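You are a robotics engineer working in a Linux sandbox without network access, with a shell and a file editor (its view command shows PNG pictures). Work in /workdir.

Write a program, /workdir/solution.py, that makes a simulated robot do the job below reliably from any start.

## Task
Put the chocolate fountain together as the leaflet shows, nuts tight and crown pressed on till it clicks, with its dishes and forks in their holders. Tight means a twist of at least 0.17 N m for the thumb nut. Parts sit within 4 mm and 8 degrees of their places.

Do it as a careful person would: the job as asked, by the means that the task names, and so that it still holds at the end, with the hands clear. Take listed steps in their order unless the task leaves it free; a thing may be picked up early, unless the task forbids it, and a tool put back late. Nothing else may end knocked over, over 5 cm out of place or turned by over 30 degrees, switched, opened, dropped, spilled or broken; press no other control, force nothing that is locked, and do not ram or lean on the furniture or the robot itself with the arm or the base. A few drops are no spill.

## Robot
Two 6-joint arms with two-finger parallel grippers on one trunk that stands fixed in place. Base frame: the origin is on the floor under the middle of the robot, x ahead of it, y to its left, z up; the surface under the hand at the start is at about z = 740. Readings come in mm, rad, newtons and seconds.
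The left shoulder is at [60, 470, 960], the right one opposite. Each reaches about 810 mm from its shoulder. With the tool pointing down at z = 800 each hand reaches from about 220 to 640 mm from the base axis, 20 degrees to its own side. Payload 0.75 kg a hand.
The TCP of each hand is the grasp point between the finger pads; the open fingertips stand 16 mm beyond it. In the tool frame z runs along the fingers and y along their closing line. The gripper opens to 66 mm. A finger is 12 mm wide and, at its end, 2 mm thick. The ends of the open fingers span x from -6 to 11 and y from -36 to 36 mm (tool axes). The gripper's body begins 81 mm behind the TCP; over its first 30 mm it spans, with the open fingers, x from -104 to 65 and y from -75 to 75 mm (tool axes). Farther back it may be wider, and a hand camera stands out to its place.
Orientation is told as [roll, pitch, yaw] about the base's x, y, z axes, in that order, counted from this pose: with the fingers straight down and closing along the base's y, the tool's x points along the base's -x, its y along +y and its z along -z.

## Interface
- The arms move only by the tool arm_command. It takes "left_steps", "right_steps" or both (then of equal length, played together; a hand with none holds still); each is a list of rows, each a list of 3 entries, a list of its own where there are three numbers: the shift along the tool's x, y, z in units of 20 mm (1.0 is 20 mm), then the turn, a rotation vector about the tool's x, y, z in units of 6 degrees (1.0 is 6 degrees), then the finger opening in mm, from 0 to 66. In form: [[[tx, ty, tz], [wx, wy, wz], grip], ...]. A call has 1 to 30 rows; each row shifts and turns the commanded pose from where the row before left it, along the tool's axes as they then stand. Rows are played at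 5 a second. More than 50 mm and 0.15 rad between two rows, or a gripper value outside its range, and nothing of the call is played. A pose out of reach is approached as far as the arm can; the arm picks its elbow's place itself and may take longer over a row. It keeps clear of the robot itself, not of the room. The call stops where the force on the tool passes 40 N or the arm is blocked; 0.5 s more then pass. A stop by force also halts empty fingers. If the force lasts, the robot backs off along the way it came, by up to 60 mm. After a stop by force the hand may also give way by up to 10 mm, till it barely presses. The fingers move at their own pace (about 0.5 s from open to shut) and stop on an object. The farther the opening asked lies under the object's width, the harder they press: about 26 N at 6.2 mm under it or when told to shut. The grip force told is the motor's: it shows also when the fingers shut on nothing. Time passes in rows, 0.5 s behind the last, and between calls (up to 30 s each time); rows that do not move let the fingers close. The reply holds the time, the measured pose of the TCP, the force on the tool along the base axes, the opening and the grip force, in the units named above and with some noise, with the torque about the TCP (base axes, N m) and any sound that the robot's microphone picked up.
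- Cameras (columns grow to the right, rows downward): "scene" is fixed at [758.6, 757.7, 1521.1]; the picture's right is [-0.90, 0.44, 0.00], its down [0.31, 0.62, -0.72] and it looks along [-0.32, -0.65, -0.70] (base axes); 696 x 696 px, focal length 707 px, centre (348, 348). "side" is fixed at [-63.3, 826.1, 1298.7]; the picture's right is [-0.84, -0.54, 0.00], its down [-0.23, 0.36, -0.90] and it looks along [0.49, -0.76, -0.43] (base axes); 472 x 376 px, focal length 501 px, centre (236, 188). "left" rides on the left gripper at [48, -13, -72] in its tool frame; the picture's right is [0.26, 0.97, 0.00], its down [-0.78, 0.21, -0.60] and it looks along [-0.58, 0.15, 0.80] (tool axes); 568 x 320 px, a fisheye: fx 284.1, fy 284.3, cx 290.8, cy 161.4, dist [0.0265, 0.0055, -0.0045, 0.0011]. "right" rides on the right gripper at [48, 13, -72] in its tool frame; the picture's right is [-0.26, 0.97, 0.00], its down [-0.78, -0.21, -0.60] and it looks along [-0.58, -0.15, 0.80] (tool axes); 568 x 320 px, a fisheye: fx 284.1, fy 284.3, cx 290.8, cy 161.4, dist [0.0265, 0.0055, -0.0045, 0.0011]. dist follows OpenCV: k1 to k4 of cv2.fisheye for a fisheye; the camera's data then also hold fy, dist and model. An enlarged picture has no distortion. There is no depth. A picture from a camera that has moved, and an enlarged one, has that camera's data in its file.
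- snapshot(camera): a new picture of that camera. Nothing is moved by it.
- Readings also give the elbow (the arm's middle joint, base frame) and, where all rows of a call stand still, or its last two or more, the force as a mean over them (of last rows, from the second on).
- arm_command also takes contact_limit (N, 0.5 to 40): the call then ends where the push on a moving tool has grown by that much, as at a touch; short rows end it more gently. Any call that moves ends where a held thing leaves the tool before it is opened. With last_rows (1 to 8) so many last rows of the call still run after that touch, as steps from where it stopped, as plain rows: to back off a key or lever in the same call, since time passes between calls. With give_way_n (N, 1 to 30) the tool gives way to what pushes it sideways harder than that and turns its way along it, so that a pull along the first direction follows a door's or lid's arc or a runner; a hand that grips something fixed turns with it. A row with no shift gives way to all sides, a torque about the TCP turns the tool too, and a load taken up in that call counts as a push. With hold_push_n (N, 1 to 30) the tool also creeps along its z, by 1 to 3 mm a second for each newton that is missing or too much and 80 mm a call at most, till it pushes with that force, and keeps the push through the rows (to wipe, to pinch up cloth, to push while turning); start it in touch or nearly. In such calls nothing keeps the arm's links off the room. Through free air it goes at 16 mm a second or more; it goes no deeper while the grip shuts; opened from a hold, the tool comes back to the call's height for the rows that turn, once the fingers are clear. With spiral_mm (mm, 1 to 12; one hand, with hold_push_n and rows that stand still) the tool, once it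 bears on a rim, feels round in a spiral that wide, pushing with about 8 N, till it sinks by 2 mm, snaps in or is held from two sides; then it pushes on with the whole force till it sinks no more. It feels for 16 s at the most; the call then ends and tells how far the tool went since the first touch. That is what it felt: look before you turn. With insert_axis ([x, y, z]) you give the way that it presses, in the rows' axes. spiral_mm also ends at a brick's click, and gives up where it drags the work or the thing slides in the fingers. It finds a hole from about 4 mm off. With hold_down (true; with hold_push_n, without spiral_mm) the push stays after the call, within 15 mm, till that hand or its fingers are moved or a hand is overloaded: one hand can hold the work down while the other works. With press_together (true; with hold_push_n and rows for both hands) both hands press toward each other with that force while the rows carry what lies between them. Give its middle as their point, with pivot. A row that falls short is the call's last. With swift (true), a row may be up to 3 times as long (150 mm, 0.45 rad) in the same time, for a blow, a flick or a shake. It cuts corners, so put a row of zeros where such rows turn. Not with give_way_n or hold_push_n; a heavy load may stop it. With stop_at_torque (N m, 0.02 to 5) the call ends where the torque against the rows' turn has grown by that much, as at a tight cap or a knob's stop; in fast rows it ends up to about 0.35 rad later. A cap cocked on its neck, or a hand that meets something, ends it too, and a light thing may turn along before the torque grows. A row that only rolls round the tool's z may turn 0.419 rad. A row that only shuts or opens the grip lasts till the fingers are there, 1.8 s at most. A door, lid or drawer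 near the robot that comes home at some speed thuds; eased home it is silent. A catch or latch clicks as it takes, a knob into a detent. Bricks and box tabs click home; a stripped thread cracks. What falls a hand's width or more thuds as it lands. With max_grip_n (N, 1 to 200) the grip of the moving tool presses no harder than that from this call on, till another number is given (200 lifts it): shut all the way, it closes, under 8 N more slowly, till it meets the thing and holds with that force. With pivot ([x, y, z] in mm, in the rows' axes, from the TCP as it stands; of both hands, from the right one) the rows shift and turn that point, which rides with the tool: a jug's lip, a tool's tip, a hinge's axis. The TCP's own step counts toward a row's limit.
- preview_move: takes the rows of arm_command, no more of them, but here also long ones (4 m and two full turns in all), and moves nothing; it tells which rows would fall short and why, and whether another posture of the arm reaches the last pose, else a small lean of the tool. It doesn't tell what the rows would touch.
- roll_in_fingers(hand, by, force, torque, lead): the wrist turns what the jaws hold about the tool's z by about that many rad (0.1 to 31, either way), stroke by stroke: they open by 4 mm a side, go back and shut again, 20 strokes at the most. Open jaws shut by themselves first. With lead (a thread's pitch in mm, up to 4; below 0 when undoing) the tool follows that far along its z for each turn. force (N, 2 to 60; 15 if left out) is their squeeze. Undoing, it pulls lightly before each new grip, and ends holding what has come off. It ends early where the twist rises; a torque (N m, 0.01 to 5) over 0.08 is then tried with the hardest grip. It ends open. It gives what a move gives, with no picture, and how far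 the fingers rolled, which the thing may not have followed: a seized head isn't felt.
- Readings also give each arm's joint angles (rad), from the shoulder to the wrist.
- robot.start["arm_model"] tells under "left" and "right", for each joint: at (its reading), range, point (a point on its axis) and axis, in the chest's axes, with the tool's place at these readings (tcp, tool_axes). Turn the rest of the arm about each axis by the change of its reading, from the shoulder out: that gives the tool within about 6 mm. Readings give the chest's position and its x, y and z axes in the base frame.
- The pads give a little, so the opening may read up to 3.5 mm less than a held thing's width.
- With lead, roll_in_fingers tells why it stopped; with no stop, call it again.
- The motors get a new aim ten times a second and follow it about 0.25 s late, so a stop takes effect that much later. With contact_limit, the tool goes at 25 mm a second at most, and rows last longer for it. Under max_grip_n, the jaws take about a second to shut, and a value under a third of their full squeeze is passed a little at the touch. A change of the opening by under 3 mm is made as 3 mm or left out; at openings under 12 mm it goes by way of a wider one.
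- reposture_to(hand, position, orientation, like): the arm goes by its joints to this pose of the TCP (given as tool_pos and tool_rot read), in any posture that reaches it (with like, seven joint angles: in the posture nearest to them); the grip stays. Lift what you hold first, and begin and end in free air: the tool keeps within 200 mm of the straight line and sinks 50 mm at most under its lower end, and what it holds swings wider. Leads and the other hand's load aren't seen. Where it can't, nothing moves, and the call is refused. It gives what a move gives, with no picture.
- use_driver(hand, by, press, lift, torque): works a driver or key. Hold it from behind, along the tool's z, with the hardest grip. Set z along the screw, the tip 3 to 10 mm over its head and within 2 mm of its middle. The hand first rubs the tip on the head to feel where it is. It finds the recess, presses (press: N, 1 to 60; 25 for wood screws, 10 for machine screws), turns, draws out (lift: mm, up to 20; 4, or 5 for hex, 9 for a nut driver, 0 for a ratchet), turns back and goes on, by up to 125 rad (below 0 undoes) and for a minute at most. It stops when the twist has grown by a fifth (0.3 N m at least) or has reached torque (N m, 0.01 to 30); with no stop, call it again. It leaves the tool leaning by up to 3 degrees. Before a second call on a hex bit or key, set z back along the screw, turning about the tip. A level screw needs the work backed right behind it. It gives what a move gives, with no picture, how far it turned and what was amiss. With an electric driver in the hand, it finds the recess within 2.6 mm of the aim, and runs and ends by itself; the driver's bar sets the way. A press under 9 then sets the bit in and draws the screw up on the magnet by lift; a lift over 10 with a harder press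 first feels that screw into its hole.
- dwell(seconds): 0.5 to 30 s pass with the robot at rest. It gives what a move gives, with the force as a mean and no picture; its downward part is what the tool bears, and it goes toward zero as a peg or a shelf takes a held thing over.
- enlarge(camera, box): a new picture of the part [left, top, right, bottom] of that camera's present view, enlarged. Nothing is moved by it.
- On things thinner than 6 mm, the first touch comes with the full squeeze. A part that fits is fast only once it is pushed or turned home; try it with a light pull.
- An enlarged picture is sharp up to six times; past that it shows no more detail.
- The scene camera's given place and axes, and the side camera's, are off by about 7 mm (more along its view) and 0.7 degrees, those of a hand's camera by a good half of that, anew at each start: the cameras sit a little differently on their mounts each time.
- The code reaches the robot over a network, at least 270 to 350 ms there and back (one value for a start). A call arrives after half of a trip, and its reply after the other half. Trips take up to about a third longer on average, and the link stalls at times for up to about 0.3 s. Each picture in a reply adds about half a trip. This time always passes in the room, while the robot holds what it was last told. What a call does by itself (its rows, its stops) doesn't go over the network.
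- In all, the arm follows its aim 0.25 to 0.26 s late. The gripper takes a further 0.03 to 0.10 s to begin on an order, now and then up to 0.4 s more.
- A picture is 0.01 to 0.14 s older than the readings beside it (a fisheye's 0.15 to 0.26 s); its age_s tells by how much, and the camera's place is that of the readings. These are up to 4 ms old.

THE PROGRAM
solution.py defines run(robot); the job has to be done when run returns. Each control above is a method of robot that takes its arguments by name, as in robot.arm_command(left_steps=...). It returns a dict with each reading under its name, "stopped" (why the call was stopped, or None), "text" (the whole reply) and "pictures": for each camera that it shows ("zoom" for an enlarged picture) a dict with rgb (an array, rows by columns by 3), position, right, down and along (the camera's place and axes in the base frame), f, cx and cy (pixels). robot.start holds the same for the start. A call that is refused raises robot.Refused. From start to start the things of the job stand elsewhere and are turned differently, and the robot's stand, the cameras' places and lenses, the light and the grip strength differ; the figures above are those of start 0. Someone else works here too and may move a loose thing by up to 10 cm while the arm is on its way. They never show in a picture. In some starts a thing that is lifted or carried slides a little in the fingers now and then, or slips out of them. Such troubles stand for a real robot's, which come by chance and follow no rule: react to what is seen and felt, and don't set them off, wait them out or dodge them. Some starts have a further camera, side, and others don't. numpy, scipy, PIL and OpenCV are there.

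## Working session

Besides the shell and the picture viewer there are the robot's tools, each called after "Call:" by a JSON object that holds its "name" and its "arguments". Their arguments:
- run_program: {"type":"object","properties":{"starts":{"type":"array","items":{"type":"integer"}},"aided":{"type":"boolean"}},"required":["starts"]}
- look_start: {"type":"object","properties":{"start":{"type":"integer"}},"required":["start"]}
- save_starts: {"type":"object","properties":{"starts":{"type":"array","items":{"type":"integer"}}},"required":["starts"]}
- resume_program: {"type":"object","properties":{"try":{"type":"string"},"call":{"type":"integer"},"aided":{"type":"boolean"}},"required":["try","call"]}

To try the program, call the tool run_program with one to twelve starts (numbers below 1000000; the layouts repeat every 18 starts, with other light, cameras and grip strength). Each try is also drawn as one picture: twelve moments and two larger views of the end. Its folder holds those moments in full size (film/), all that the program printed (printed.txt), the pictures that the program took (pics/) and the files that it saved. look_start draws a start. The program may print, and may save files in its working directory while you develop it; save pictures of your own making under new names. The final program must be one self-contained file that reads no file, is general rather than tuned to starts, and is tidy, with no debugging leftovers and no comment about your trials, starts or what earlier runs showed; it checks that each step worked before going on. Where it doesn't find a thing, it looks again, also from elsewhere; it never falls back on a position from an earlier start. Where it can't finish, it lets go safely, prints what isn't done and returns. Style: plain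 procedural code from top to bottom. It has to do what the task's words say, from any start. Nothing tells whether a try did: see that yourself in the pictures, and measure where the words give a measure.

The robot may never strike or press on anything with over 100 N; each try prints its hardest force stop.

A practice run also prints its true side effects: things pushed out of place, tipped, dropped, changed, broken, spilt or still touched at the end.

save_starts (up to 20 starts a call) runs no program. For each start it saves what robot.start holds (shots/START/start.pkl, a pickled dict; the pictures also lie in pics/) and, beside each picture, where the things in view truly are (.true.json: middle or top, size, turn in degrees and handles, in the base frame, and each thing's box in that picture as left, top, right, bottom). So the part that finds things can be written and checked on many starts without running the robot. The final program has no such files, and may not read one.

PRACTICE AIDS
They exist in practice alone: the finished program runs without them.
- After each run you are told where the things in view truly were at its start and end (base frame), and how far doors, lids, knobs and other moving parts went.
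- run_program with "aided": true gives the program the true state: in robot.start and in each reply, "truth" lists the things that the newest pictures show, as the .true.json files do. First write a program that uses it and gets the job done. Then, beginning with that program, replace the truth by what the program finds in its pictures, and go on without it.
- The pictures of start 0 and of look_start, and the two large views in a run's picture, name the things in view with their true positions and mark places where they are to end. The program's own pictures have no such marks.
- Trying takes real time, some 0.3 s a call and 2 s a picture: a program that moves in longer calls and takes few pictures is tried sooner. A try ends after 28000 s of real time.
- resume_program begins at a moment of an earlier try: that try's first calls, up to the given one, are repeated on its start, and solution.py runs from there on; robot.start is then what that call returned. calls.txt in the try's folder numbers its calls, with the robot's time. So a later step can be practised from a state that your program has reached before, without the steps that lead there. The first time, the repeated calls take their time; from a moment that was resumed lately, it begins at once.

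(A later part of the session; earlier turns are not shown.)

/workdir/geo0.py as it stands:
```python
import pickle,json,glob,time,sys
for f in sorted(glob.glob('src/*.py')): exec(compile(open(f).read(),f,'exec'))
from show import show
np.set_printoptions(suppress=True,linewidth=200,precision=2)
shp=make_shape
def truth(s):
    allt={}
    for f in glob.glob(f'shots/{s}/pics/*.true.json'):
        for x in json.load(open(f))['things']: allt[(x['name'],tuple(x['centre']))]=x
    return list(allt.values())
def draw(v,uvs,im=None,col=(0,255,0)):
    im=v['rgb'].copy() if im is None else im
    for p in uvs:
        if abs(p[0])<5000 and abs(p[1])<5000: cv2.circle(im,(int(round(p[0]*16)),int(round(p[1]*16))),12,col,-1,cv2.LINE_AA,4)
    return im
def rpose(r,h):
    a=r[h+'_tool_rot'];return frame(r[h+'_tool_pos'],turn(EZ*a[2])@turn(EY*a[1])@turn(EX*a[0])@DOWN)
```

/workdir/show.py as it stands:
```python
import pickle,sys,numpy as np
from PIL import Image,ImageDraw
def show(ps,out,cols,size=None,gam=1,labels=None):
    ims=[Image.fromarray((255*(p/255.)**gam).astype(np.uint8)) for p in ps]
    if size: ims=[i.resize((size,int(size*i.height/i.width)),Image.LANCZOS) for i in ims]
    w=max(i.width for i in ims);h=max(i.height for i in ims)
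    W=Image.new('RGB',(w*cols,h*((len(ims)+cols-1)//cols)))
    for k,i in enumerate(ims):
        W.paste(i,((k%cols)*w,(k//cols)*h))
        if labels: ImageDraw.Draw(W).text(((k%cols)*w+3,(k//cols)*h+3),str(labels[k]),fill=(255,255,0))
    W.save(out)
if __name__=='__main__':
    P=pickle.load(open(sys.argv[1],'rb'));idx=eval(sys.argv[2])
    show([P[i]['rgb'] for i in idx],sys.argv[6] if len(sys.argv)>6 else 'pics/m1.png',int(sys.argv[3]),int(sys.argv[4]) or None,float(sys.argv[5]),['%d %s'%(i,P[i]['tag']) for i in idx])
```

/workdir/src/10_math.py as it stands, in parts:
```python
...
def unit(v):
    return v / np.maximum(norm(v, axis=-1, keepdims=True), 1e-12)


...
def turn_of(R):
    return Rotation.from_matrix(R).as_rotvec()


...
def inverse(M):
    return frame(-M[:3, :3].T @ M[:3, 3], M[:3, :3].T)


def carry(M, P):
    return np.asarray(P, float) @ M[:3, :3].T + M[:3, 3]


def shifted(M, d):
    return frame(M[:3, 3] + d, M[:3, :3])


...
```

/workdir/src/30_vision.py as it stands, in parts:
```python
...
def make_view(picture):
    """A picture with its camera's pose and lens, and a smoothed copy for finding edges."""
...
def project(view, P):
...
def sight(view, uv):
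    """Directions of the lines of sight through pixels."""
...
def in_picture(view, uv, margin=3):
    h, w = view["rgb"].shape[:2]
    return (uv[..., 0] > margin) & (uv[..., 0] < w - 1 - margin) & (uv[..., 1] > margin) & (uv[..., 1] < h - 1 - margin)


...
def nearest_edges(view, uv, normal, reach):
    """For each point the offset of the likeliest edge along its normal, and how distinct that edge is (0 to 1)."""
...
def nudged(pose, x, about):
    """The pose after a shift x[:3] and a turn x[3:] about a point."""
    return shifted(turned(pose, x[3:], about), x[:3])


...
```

View /workdir/pics/m1.png

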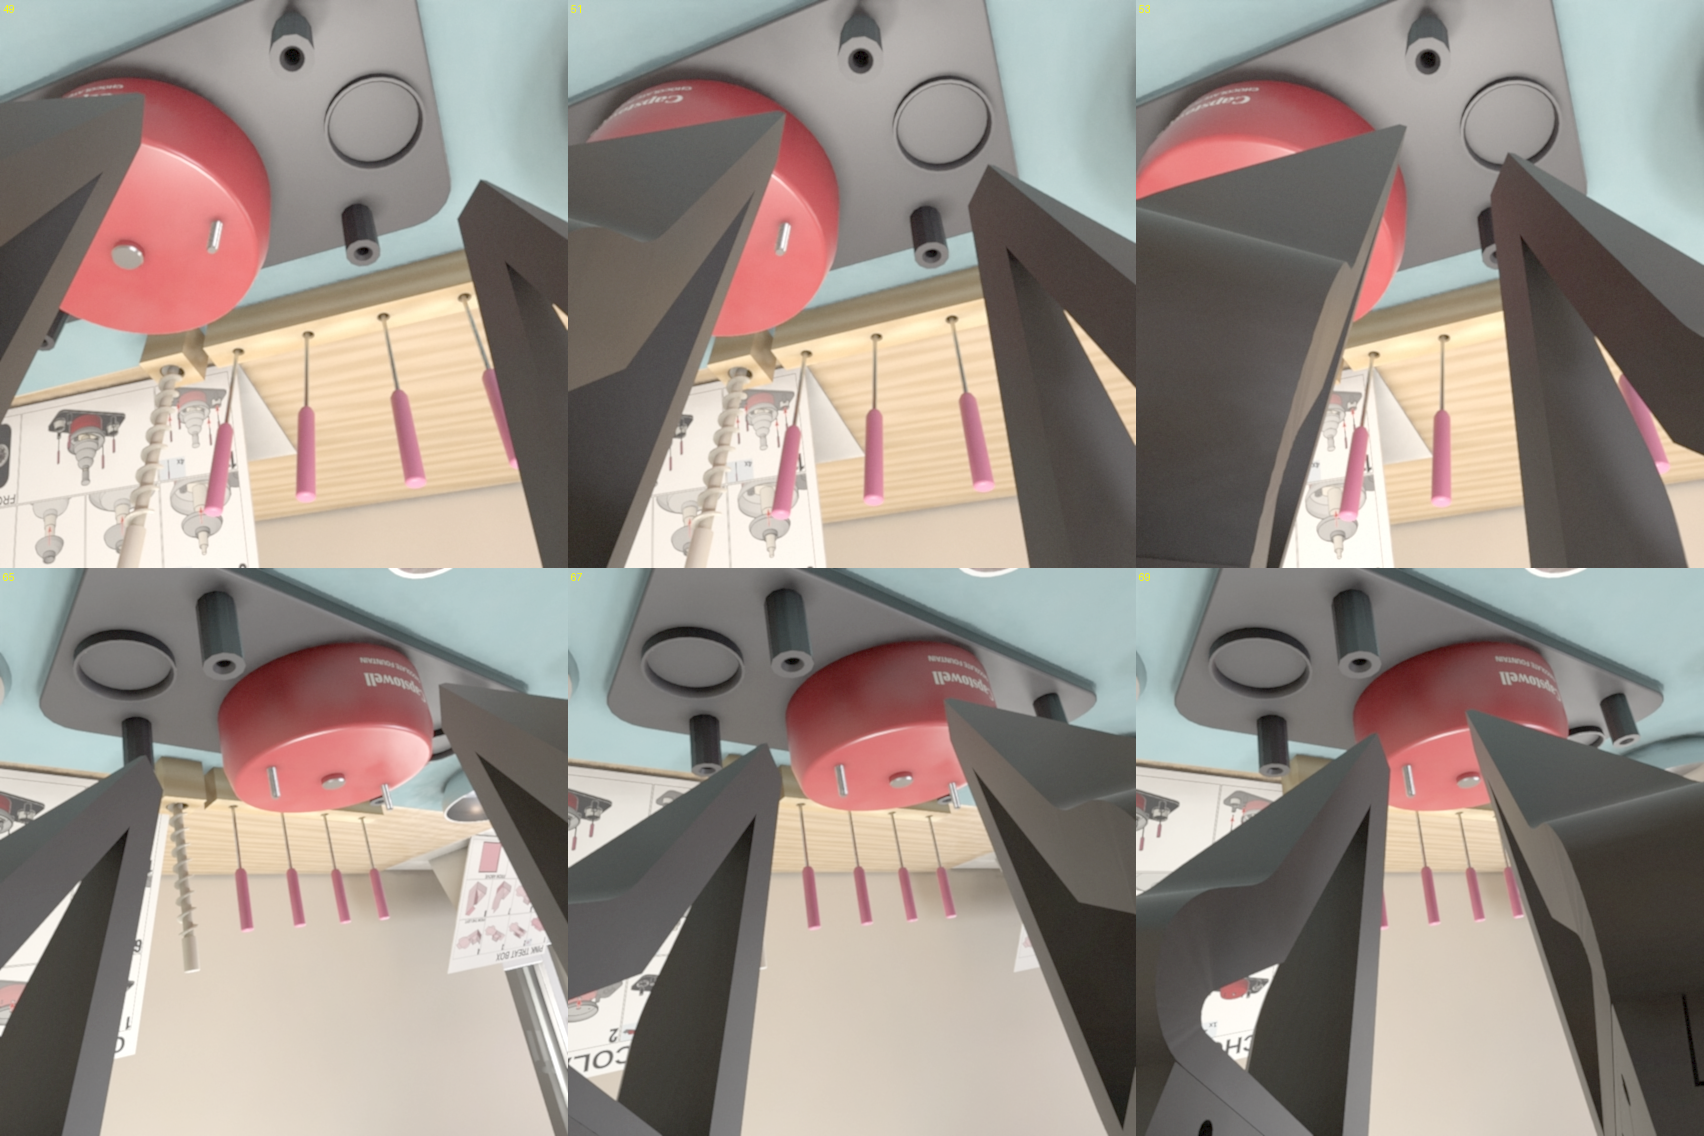

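```bash
cd /workdir && cat > f2.py <<'E'
exec(open('geo0.py').read())
P=pickle.load(open('runs/007_start0/pics.pkl','rb'))
def tv(i):
    p=P[i];h=p['tag'].split()[0];v=make_view(p);v['pose']=inverse(rpose(p['r'],h))@v['pose'];v['w']=p['r'][h+'_width'];return v
def tri(obs):
    A=np.zeros((3,3));b=np.zeros(3);L=[]
    for i,s,uv in obs:
        v=tv(i);d=sight(v,np.array(uv,float));o=v['pose'][:3,3]-[0,s*v['w']/2,0]
        m=np.array([1,s,1]);d=d*m;o=o*m
        Q=np.eye(3)-np.outer(d,d);A+=Q;b+=Q@o;L.append((Q,o))
    X=np.linalg.solve(A,b);return X,[round(norm(Q@(X-o)),2) for Q,o in L]
print('L near +x',tri([(49,-1,(143,95)),(51,-1,(215,114)),(53,-1,(270,126))]))
print('L far +x',tri([(49,1,(482,181)),(51,1,(420,165)),(53,1,(371,153))]))
print('L both +x',tri([(49,-1,(143,95)),(51,-1,(215,114)),(53,-1,(270,126)),(49,1,(482,181)),(51,1,(420,165)),(53,1,(371,153))]))
print('L both -x',tri([(49,-1,(141,142)),(51,-1,(205,158)),(49,1,(459,218)),(51,1,(401,205)),(53,1,(356,194))]))
print('L apex',tri([(49,-1,(101,174)),(51,-1,(187,192)),(49,1,(506,263)),(51,1,(438,250)),(53,1,(385,236))]))
print('R +x',tri([(65,-1,(146,187)),(67,-1,(198,175)),(69,-1,(242,165)),(65,1,(440,117)),(67,1,(378,131)),(69,1,(331,142))]))
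print('R -x',tri([(65,-1,(162,223)),(67,-1,(213,211)),(69,-1,(253,201)),(65,1,(441,157)),(67,1,(383,170))]))
print('R apex',tri([(65,-1,(129,260)),(67,-1,(189,247)),(69,-1,(234,236)),(65,1,(474,183)),(67,1,(406,200))]))
print('R kink',tri([(67,-1,(65,328)),(69,-1,(122,314)),(67,1,(487,241)),(69,1,(395,259))]))
print('L kink',tri([(51,-1,(85,240)),(53,-1,(215,267)),(53,1,(535,325))]))
print(inverse(rpose(P[49]['r'],'left'))@make_view(P[49])['pose'])
for s in range(0,18,3):
    st=pickle.load(open(f'shots/{s}/start.pkl','rb'))
    for h in ('left','right'):
        M=inverse(rpose(st,h))@make_view(st['pictures'][h])['pose'];p=st['pictures'][h];print(s,h,M[:3,3],M[:3,0],M[:3,2],p['f'],p['cx'],p['cy'],p['rgb'].shape)
E
python3 f2.py
```

```text
L near +x (array([14.12, -3.33,  9.47]), [np.float64(0.07), np.float64(0.18), np.float64(0.11)])
L far +x (array([13.57,  3.16, 10.24]), [np.float64(0.02), np.float64(0.03), np.float64(0.01)])
L both +x (array([18.93, -3.22, -2.13]), [np.float64(2.4), np.float64(0.63), np.float64(0.81), np.float64(0.96), np.float64(0.88), np.float64(2.32)])
L both -x (array([11.87, -3.82, -3.59]), [np.float64(2.42), np.float64(0.2), np.float64(1.42), np.float64(0.89), np.float64(2.73)])
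L apex (array([ 14.9 ,  -2.86, -19.36]), [np.float64(2.0), np.float64(0.13), np.float64(1.55), np.float64(0.87), np.float64(2.74)])
R +x (array([-0.92,  1.82, 29.27]), [np.float64(0.07), np.float64(0.36), np.float64(1.46), np.float64(1.63), np.float64(0.56), np.float64(0.46)])
R -x (array([-11.42,   1.94,  29.18]), [np.float64(0.55), np.float64(0.47), np.float64(1.13), np.float64(1.08), np.float64(0.4)])
R apex (array([-7.7 ,  3.8 ,  9.86]), [np.float64(0.48), np.float64(0.56), np.float64(0.96), np.float64(0.92), np.float64(0.2)])
R kink (array([ 11.33,   6.9 , -29.96]), [np.float64(0.79), np.float64(0.87), np.float64(0.12), np.float64(0.26)])
L kink (array([ 27.41,   1.72, -46.93]), [np.float64(0.86), np.float64(0.59), np.float64(0.43)])
[[  0.26  -0.78  -0.57  48.56]
 [  0.97   0.21   0.15 -13.33]
 [ -0.    -0.6    0.8  -71.98]
 [  0.     0.     0.     1.  ]]
0 left [ 48.71 -12.9  -72.15] [ 0.26  0.97 -0.  ] [-0.58  0.15  0.8 ] 284.1 290.8 161.4 (320, 568, 3)
0 right [ 48.91  12.93 -72.62] [-0.26  0.97 -0.  ] [-0.58 -0.15  0.8 ] 284.1 290.8 161.4 (320, 568, 3)
3 left [ 48.87 -12.73 -72.33] [0.26 0.97 0.  ] [-0.58  0.15  0.8 ] 284.1 290.8 161.4 (320, 568, 3)
3 right [ 48.44  13.63 -72.98] [-0.25  0.97  0.  ] [-0.58 -0.15  0.8 ] 284.1 290.8 161.4 (320, 568, 3)
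6 left [ 48.71 -13.09 -72.45] [ 0.26  0.97 -0.  ] [-0.58  0.15  0.8 ] 284.1 290.8 161.4 (320, 568, 3)
6 right [ 49.04  13.32 -72.82] [-0.26  0.97  0.  ] [-0.58 -0.15  0.8 ] 284.1 290.8 161.4 (320, 568, 3)
9 left [ 47.91 -12.85 -72.38] [0.26 0.97 0.  ] [-0.58  0.15  0.8 ] 284.1 290.8 161.4 (320, 568, 3)
9 right [ 47.92  12.48 -72.73] [-0.26  0.97  0.  ] [-0.58 -0.15  0.8 ] 284.1 290.8 161.4 (320, 568, 3)
12 left [ 47.94 -13.18 -72.54] [ 0.26  0.97 -0.  ] [-0.58  0.15  0.8 ] 284.1 290.8 161.4 (320, 568, 3)
12 right [ 48.44  12.42 -72.71] [-0.25  0.97 -0.  ] [-0.58 -0.15  0.8 ] 284.1 290.8 161.4 (320, 568, 3)
15 left [ 48.12 -12.41 -72.17] [ 0.26  0.97 -0.  ] [-0.58  0.15  0.8 ] 284.1 290.8 161.4 (320, 568, 3)
15 right [ 47.65  12.44 -72.44] [-0.26  0.97  0.  ] [-0.58 -0.15  0.8 ] 284.1 290.8 161.4 (320, 568, 3)
```

```bash
cd /workdir && cat > f3.py <<'E'
exec(open('geo0.py').read())
P=pickle.load(open('runs/007_start0/pics.pkl','rb'))
for i in range(34,72):
    p=P[i];h=p['tag'].split()[0]
    M=inverse(rpose(p['r'],h))@make_view(p)['pose'];print(i,p['tag'],M[:3,3],turn_of(M[:3,:3])/RAD,p['position'],p['age_s'],p['r']['time_s'])
print(P[35]['right'],P[35]['r']['left_tool_rot'])
E
python3 f3.py; sed -n 60,75p runs/007_start0/calls.txt
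```

```text
34 left full [ 48.59 -13.04 -72.35] [-31.13 -23.88  72.51] [ 379.8  188.2 1034.9] 0.207 47.0
35 left wide [ 48.51 -12.99 -72.45] [-31.15 -23.9   72.51] [ 379.9  188.2 1035. ] 0.222 47.0
36 left full [ 48.85 -13.39 -72.34] [-31.22 -23.88  72.46] [ 336.2  178.  1041.7] 0.198 54.0
37 left wide [ 48.88 -13.31 -72.45] [-31.22 -23.88  72.46] [ 336.2  178.1 1041.8] 0.226 54.0
38 left full [ 48.57 -13.52 -72.38] [-31.07 -23.91  72.47] [329.4 313.4 957.6] 0.221 68.1
39 left wide [ 48.64 -13.47 -72.43] [-31.08 -23.9   72.47] [329.4 313.5 957.6] 0.215 68.1
40 left full [ 48.49 -13.09 -72.07] [-31.13 -23.87  72.49] [ 437.6  345.5 1065.7] 0.219 79.9
41 left wide [ 48.42 -13.   -72.16] [-31.14 -23.87  72.49] [ 437.7  345.5 1065.8] 0.213 79.9
42 left full [ 48.63 -13.17 -72.39] [-31.23 -23.86  72.44] [ 280.6   60.5 1059.6] 0.201 92.3
43 left wide [ 48.61 -13.26 -72.38] [-31.23 -23.87  72.44] [ 280.6   60.4 1059.6] 0.229 92.3
44 left full [ 48.56 -12.86 -72.03] [-31.16 -23.89  72.46] [ 382.   185.5 1037.8] 0.203 100.2
45 left wide [ 48.64 -12.92 -71.93] [-31.14 -23.86  72.46] [ 381.9  185.5 1037.7] 0.197 100.2
46 left all [ 48.64 -12.92 -71.83] [-31.12 -23.84  72.46] [ 381.9  185.5 1037.6] 0.202 100.2
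47 left corner [ 48.7  -12.84 -71.63] [-31.1  -23.82  72.47] [ 381.9  185.6 1037.4] 0.229 100.2
48 left fing66 [ 48.5  -13.41 -72.08] [-31.13 -23.85  72.44] [ 381.8  185.5 1036.9] 0.209 105.2
49 left fingz66 [ 48.56 -13.33 -71.98] [-31.11 -23.83  72.45] [ 381.8  185.6 1036.8] 0.226 105.2
50 left fing40 [ 48.57 -13.05 -72.04] [-31.15 -23.94  72.43] [ 381.9  186.  1036. ] 0.225 109.4
51 left fingz40 [ 48.63 -12.96 -71.94] [-31.14 -23.93  72.43] [ 381.9  186.1 1035.9] 0.219 109.4
52 left fing20 [ 48.63 -13.1  -71.89] [-31.17 -23.87  72.4 ] [ 382.   186.1 1035.6] 0.197 113.6
53 left fingz20 [ 48.54 -13.04 -71.89] [-31.16 -23.86  72.4 ] [ 382.1  186.1 1035.6] 0.215 113.6
54 left fing0 [ 48.77 -13.1  -71.9 ] [-31.23 -23.89  72.42] [ 382.1  186.2 1035.4] 0.214 117.8
55 left fingz0 [ 48.77 -13.1  -71.8 ] [-31.22 -23.88  72.42] [ 382.1  186.2 1035.3] 0.218 117.8
56 right full [ 48.77  13.55 -72.83] [-25.86 -33.37 100.83] [ 352.6 -155.6 1036.1] 0.183 140.3
57 right wide [ 48.7   13.63 -72.93] [-25.89 -33.38 100.83] [ 352.6 -155.5 1036.2] 0.164 140.3
58 right full [ 48.45  13.52 -73.29] [-25.81 -33.4  100.82] [ 319.9 -134.1 1044.5] 0.171 147.2
59 right wide [ 48.51  13.44 -73.31] [-25.81 -33.4  100.82] [ 319.9 -134.2 1044.5] 0.172 147.2
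60 right full [ 48.31  13.43 -72.84] [-25.84 -33.4  100.85] [ 287.1 -201.8  958.5] 0.184 156.2
61 right wide [ 48.37  13.37 -72.89] [-25.84 -33.41 100.86] [ 287.1 -201.9  958.5] 0.189 156.2
62 right all [ 48.49  13.38 -72.96] [-25.84 -33.41 100.86] [ 287.  -202.   958.5] 0.18 156.2
63 right corner [ 48.55  13.32 -73.01] [-25.83 -33.42 100.85] [ 287.  -202.1  958.5] 0.194 156.2
64 right fing66 [ 48.    13.41 -72.82] [-25.77 -33.33 100.83] [ 286.8 -202.3  958.3] 0.163 161.3
65 right fingz66 [ 48.05  13.48 -72.86] [-25.77 -33.33 100.83] [ 286.7 -202.3  958.3] 0.168 161.3
66 right fing40 [ 48.19  13.25 -72.71] [-25.82 -33.3  100.85] [ 287.1 -202.9  958.2] 0.166 165.6
67 right fingz40 [ 48.26  13.19 -72.76] [-25.82 -33.3  100.85] [ 287.1 -203.   958.2] 0.17 165.6
68 right fing20 [ 48.27  13.19 -72.74] [-25.84 -33.33 100.84] [ 286.7 -203.3  958.2] 0.179 169.8
69 right fingz20 [ 48.27  13.19 -72.74] [-25.84 -33.34 100.84] [ 286.7 -203.3  958.2] 0.183 169.8
70 right fing0 [ 48.17  13.41 -72.73] [-25.81 -33.32 100.87] [ 286.4 -203.3  958.6] 0.171 174.0
71 right fingz0 [ 48.23  13.34 -72.77] [-25.81 -33.33 100.88] [ 286.4 -203.4  958.6] 0.176 174.0
[0.35 0.94 0.01] [0.004, 0.0, -0.614]
60 92.7 s snapshot
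61 93.2 s enlarge
62 98.3 s arm_command
63 100.2 s dwell
64 100.5 s snapshot
65 101.0 s enlarge
66 101.6 s enlarge
67 102.1 s enlarge
68 103.4 s arm_command
69 105.2 s dwell
70 105.6 s snapshot
71 106.1 s enlarge
72 107.5 s arm_command
73 109.4 s dwell
74 109.8 s snapshot
75 110.3 s enlarge
```

```bash
cd /workdir && cat > f4.py <<'E'
exec(open('geo0.py').read())
from scipy.optimize import least_squares
P=pickle.load(open('runs/007_start0/pics.pkl','rb'))
def tv(i):
    p=P[i];h=p['tag'].split()[0];v=make_view(p);v['pose']=inverse(rpose(p['r'],h))@v['pose'];v['w']=p['r'][h+'_width'];v['h']=h;return v
V={i:tv(i) for i in (49,51,53,65,67,69)}
obs=[[(49,-1,(143,95)),(51,-1,(215,114)),(53,-1,(270,126)),(49,1,(482,181)),(51,1,(420,165)),(53,1,(371,153)),(65,-1,(146,187)),(67,-1,(198,175)),(69,-1,(242,165)),(65,1,(440,117)),(67,1,(378,131)),(69,1,(331,142))],
[(49,-1,(141,142)),(51,-1,(205,158)),(49,1,(459,218)),(51,1,(401,205)),(53,1,(356,194)),(65,-1,(162,223)),(67,-1,(213,211)),(69,-1,(253,201)),(65,1,(441,157)),(67,1,(383,170))],
[(49,-1,(101,174)),(51,-1,(187,192)),(49,1,(506,263)),(51,1,(438,250)),(53,1,(385,236)),(65,-1,(129,260)),(67,-1,(189,247)),(69,-1,(234,236)),(65,1,(474,183)),(67,1,(406,200))],
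[(67,-1,(65,328)),(69,-1,(122,314)),(67,1,(487,241)),(69,1,(395,259)),(51,-1,(85,240)),(53,-1,(215,267)),(53,1,(535,325))]]
def res(x):
    r=[]
    for k,o in enumerate(obs):
        for i,s,uv in o:
            v=dict(V[i]);m=x[:6] if v['h']=='left' else x[6:12];v['pose']=nudged(v['pose'],m*[1,1,1,RAD,RAD,RAD],v['pose'][:3,3])
            X=x[12+3*k:15+3*k];r+=list(project(v,[X[0],s*(X[1]+v['w']/2),X[2]])-uv)
    return np.r_[r,x[:12]/np.tile([3,3,3,.4,.4,.4],2)]
s=least_squares(res,np.r_[np.zeros(12),7,0,16,-3,0,16,2,0,0,20,2,-40])
print(s.x[:6],s.x[6:12]);print(s.x[12:].reshape(-1,3));print(s.fun)
ims=[]
for st in range(0,18):
    S=pickle.load(open(f'shots/{st}/start.pkl','rb'))
    ims.append(S['pictures']['left']['rgb'])
show(ims[:12],'pics/m1.png',3,None,0.7)
E
python3 f4.py
```

```text
[-4.32 -3.83  4.63 -0.23 -0.32 -0.16] [ 4.32  1.5  -4.63  1.28  0.34  1.01]
[[  8.49   0.09  15.68]
 [ -0.75  -0.01  15.26]
 [  2.41   1.64  -2.57]
 [ 16.91   6.32 -35.47]]
[ 1.7   1.28  0.51 -0.46 -1.13  0.87 -1.53 -0.91 -0.77 -0.57  0.11 -0.53 -2.4   1.48 -0.29  1.   -1.74  0.21  0.41 -2.42 -0.37  0.2  -0.45  0.74 -0.66  1.71  2.38  0.97 -0.08  0.17 -0.68 -0.89 -1.65
 -0.56 -1.31 -1.22 -0.23 -0.44  0.65 -0.18  3.25 -1.43  1.37  0.47  2.42 -0.19 -1.11 -0.27 -0.45 -0.25 -1.26 -2.73 -2.43 -0.64 -2.36  0.59 -2.38  1.49 -0.09  1.87  2.78  0.36 -1.11  0.32 -3.83 -1.81
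  9.5  -1.97 -1.57  0.65 -1.55  0.9   4.4   0.27 -6.71 -3.13  4.64  4.87 -1.44 -1.28  1.54 -0.57 -0.8  -0.39  1.44  0.5  -1.54  3.2   0.86  2.53]
```

View /workdir/pics/m1.png

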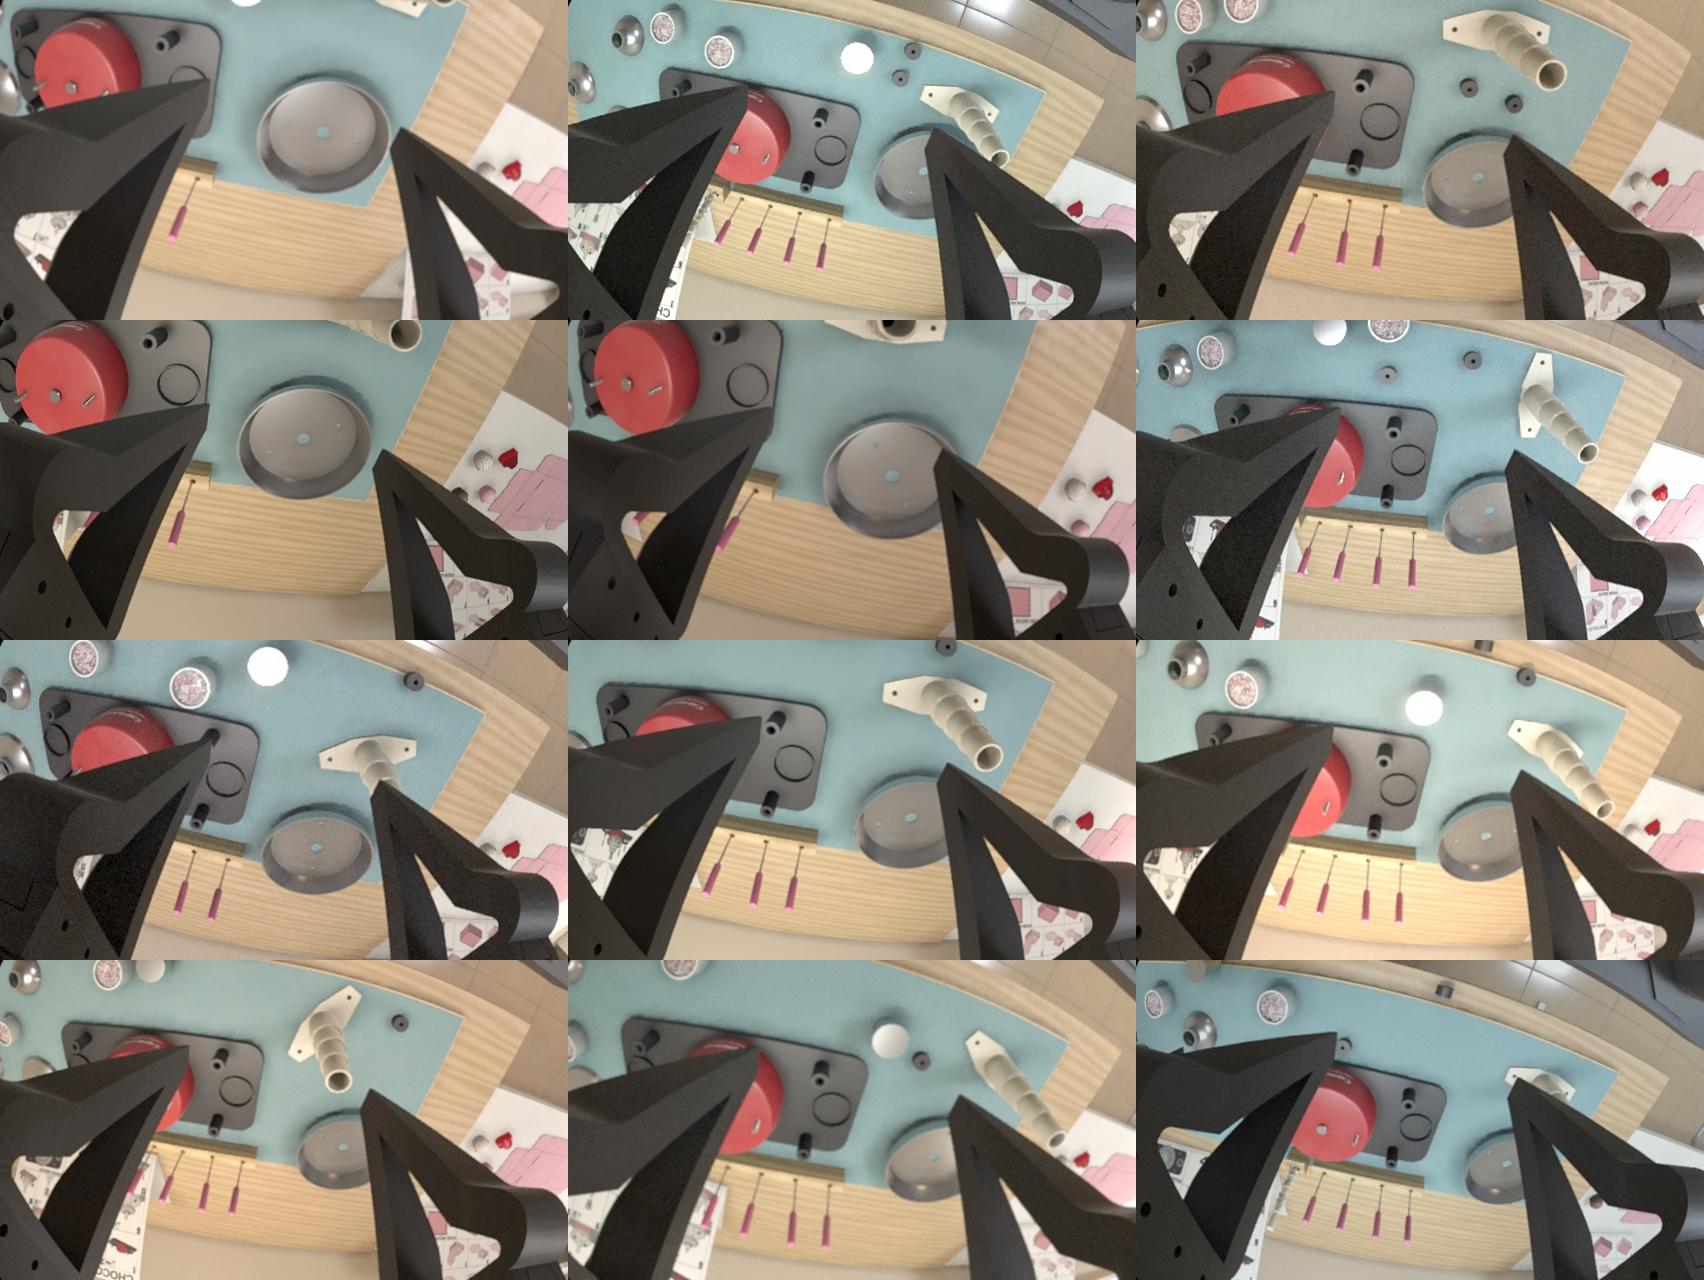

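```bash
cd /workdir && cat > f5.py <<'E'
exec(open('geo0.py').read())
from scipy.optimize import least_squares
P=pickle.load(open('runs/007_start0/pics.pkl','rb'))
def tv(i):
    p=P[i];h=p['tag'].split()[0];v=make_view(p);v['pose']=inverse(rpose(p['r'],h))@v['pose'];v['w']=p['r'][h+'_width'];v['h']=h;return v
V=[tv(i) for i in (48,49,50,51,52,53,64,65,66,67,68,69)]
# x: mounts 12, ytip, B(x,y at z=-30), D tip y, D(x,y at -30), A(x,y at -30)
x=np.r_[-4.8,-3.83,4.7,-0.23,-0.32,-0.16,3.8,1.5,-4.6,1.28,0.34,1.01, 0, -15,4, 0.8,15.6,16, 15.6,4.5]
def lines(x):
    y0=x[12];a=np.array([8.04,y0,15.7]);b=np.array([-1.16,y0,15.7])
    return [(b,np.array([x[13],x[14],-30])),(a,b),(np.array([8.04,x[15],15.7]),np.array([x[16],x[17],-30])),(a,np.array([x[18],x[19],-30]))]
def pts(x,v):
    v=dict(v);m=x[:6] if v['h']=='left' else x[6:12];v['pose']=nudged(v['pose'],m*[1,1,1,RAD,RAD,RAD],v['pose'][:3,3])
    U=[];N=[];K=[]
    for s in (-1,1):
        for k,(a,b) in enumerate(lines(x)):
            t=np.linspace(0.1,0.9,8 if k==1 else 20)[:,None];Q=(a+t*(b-a)+[0,v['w']/2,0])*[1,s,1]
            u=project(v,Q);d=unit(project(v,Q+0.01*(b-a)*[1,s,1])-u);U.append(u);N.append(d[:,::-1]*[1,-1]);K+=[k]*len(u)
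    return np.vstack(U),np.vstack(N),np.array(K)
for reach in (25,18,12,8,5,3,3,2):
    T=[]
    for v in V:
        u,n,k=pts(x,v);o,d=nearest_edges(v,u,n,max(2,int(reach*v['f'][0]/476)));d=d*in_picture(v,u)*np.where(k==3,0.3,1);T.append((u+o[:,None]*n,n,d))
    def res(x): return np.r_[np.concatenate([((pts(x,v)[0]-t[0])*t[1]).sum(1)*t[2] for v,t in zip(V,T)]),x[:12]/np.tile([4,4,4,.4,.4,.4],2)*3]
    s=least_squares(res,x,loss='cauchy',f_scale=max(reach/4,0.5));x=s.x
    print(reach,x,np.median(np.abs(s.fun)))
ims=[]
for v in V[1::2]: ims.append(draw(v,pts(x,v)[0]))
show(ims,'pics/m1.png',3,None,0.6)
E
python3 f5.py
```

```text
25 [ -5.36  -4.52   4.79  -0.59  -0.    -0.43   4.97   0.47  -6.16   0.77   0.06   0.44  -0.07 -18.82   4.77   1.52  17.21  20.49  18.13   4.29] 0.48657815409628347
18 [ -5.51  -4.93   4.83  -0.79  -0.09  -0.55   4.86   0.38  -6.15   0.76   0.13   0.35  -0.07 -19.62   5.     1.45  16.77  22.29  17.78   4.58] 0.37239657977896623
12 [ -5.46  -5.03   5.09  -0.88  -0.11  -0.54   4.87   0.55  -5.89   0.85   0.16   0.39  -0.1  -19.6    5.     1.69  16.73  22.79  16.98   4.95] 0.27801859604044754
8 [ -5.4   -5.08   5.34  -0.94  -0.12  -0.53   4.87   0.9   -5.52   1.01   0.17   0.49  -0.13 -19.68   5.07   2.03  16.82  22.94  16.49   5.5 ] 0.21887529739927852
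5 [ -5.47  -5.05   5.41  -0.94  -0.07  -0.51   4.65   1.18  -5.46   1.13   0.31   0.59  -0.15 -19.73   5.06   2.12  16.78  23.02  16.31   5.71] 0.20718718547057074
3 [ -5.56  -5.06   5.38  -0.95  -0.02  -0.51   4.51   1.2   -5.5    1.13   0.38   0.61  -0.14 -19.87   5.09   2.07  16.69  23.06  16.21   5.73] 0.1903449318146105
3 [ -5.56  -5.07   5.39  -0.96  -0.02  -0.51   4.51   1.21  -5.49   1.13   0.37   0.61  -0.14 -19.9    5.1    2.06  16.69  23.08  16.21   5.74] 0.1893813584189617
2 [ -5.58  -5.06   5.33  -0.95  -0.01  -0.5    4.47   1.19  -5.55   1.11   0.39   0.61  -0.13 -19.93   5.1    2.02  16.66  23.06  16.17   5.73] 0.18336074720302248
```

View /workdir/pics/m1.png

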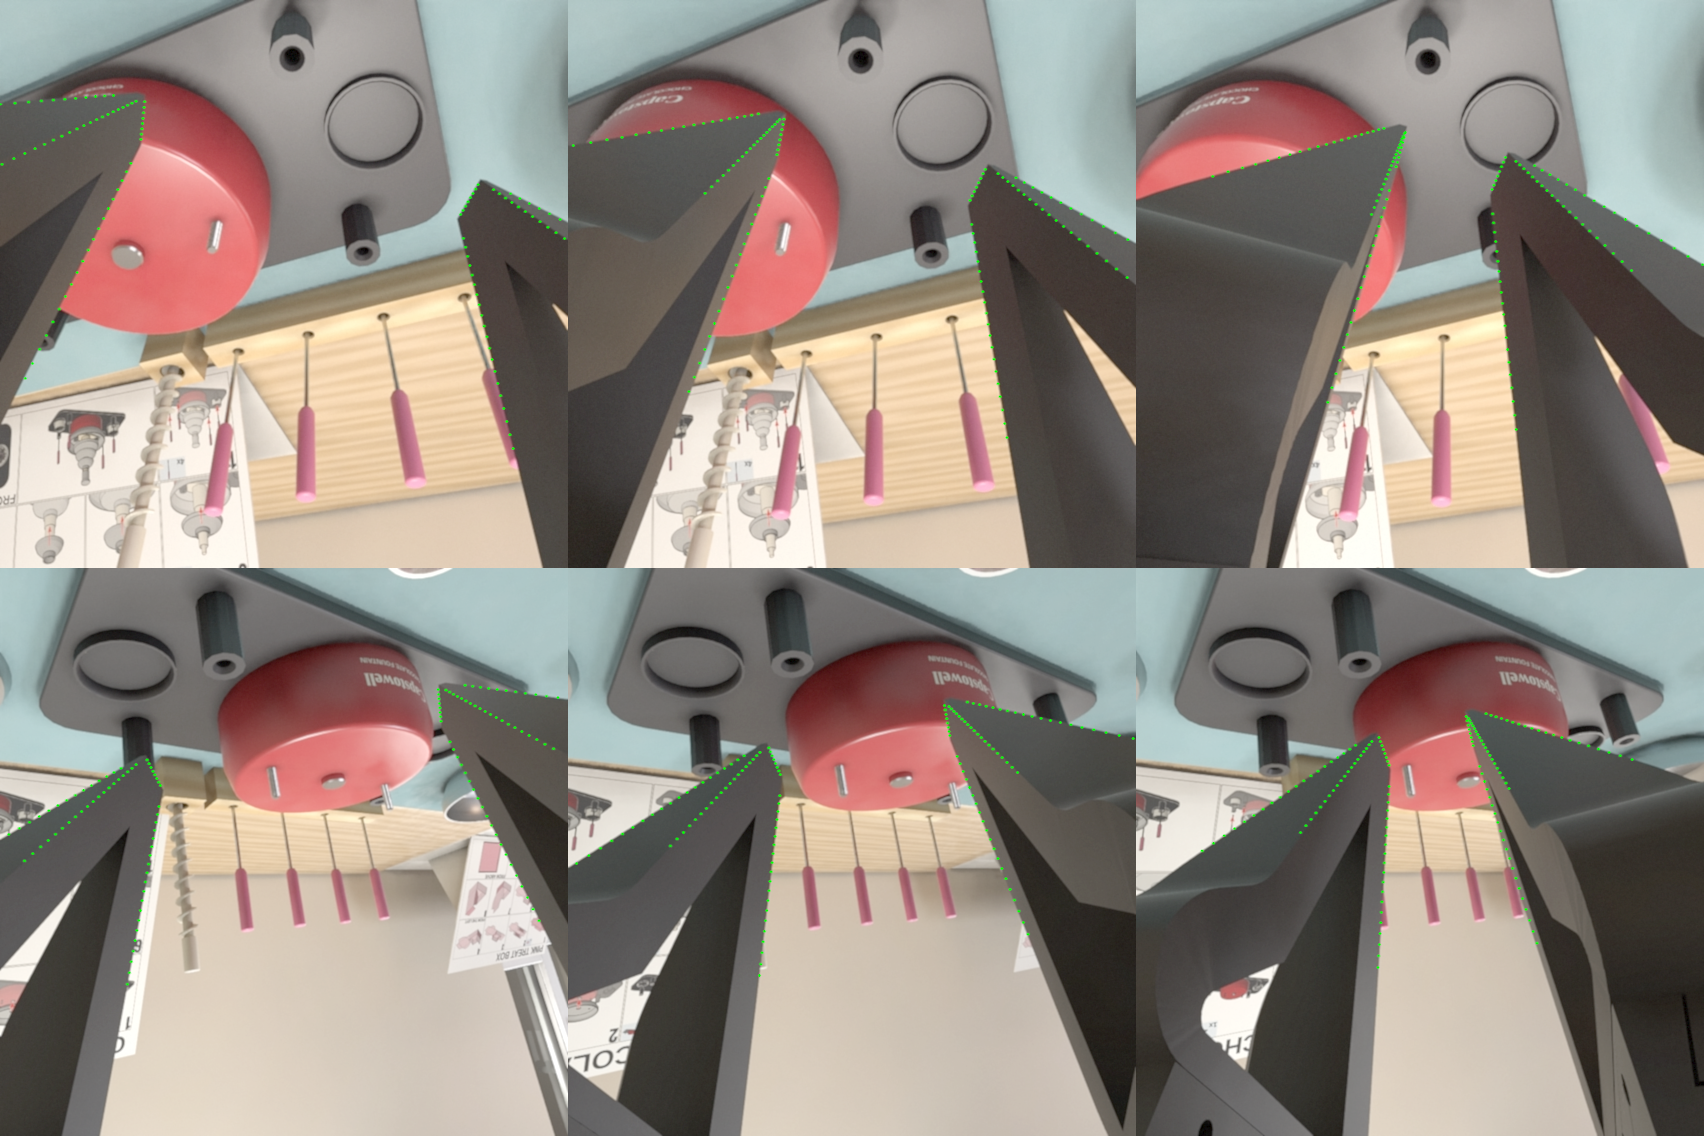

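```bash
cd /workdir && cat > f6.py <<'E'
exec(open('geo0.py').read())
import os
P=pickle.load(open('runs/007_start0/pics.pkl','rb'))
if not os.path.exists('cams4.pkl'):
    pickle.dump(pickle.load(open('geo4.pkl','rb'))[1],open('cams4.pkl','wb')); os.remove('geo4.pkl')
cams=pickle.load(open('cams4.pkl','rb'))
def box(x0,x1,y0,y1,z0,z1): return [(x,y,z) for x in(x0,x1) for y in(y0,y1) for z in(z0,z1)]
def slab(z,x0,x1,y0,y1): return [(x,y,z) for x in(x0,x1) for y in(y0,y1)]
def parts(w,sg):
    out=[]
    for s in(-1,1):
        for pts in (slab(15.7,-1.2,8,0,2)+slab(-36,-22.5,17.7,6,26), slab(-36,-22.5,17.7,6,26)+slab(-46,-26,23,7,30)+slab(-56,-26,23,7,32)+slab(-64,-22,18,7,32)+slab(-81,-20,16,7,32)):
            out.append((np.array(pts)+[0,w/2,0])*[1,s,1])
    out.append(np.array(box(-24,22,-75,75,-111,-81)+box(-36,36,-20,20,-111,-105),float))
    out.append(np.array([(x,y,z) for x,z in((-101.5,-95.4),(-63.5,-113.2),(-111,-116),(-73,-134)) for y in(-21,21)]))
    out.append(np.array(box(38,66,sg*13-13,sg*13+13,-95,-66),float))
    out.append(np.array(box(-30,22,-25,25,-220,-111),float))
    return out
def wire(v,T,w,sg,im):
    for p in parts(w,sg):
        W=carry(T,p);H=ConvexHull(p);E=set()
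        for k,(sx,nb) in enumerate(zip(H.simplices,H.neighbors)):
            for j in range(3):
                if abs(H.equations[k,:3]@H.equations[nb[j],:3])<0.999: E.add(tuple(sorted(np.delete(sx,j))))
        for a,b in E:
            Q=W[a]+np.linspace(0,1,20)[:,None]*(W[b]-W[a])
            ok=(Q-v['pose'][:3,3])@v['pose'][:3,2]>3
            u=project(v,Q[ok])
            if len(u)>1: cv2.polylines(im,[np.int32(np.clip(u,-3000,3000)*16)],False,(0,255,0),1,cv2.LINE_AA,4)
    return im
ims=[]
for i in (72,74,76,78,80,75):
    p=P[i];v=make_view(p);v['pose']=cams[0,p['tag'].split()[0]];T=rpose(p['r'],'left')
    T=shifted(T,[-3,-3,-5])
    ims.append(wire(v,T,66,-1,(255*(v['rgb']/255)**0.6).astype(np.uint8)))
show(ims,'pics/m1.png',3,640)
ims=[]
for i in (48,50,52,54,64,66,68,70):
    p=P[i];h=p['tag'].split()[0];v=make_view(p);v['pose']=inverse(rpose(p['r'],h))@v['pose']
    m=np.array([-5.58,-5.06,5.33,-0.95,-0.01,-0.5] if h=='left' else [4.47,1.19,-5.55,1.11,0.39,0.61]);v['pose']=nudged(v['pose'],m*[1,1,1,RAD,RAD,RAD],v['pose'][:3,3])
    _p=parts;parts=lambda w,sg:_p(w,sg)[:4]
    ims.append(wire(v,np.eye(4),p['r'][h+'_width'],-1,(255*(v['rgb']/255)**0.6).astype(np.uint8)));parts=_p
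show(ims,'pics/m2.png',3)
E
python3 f6.py
```

```text
(no output)
```

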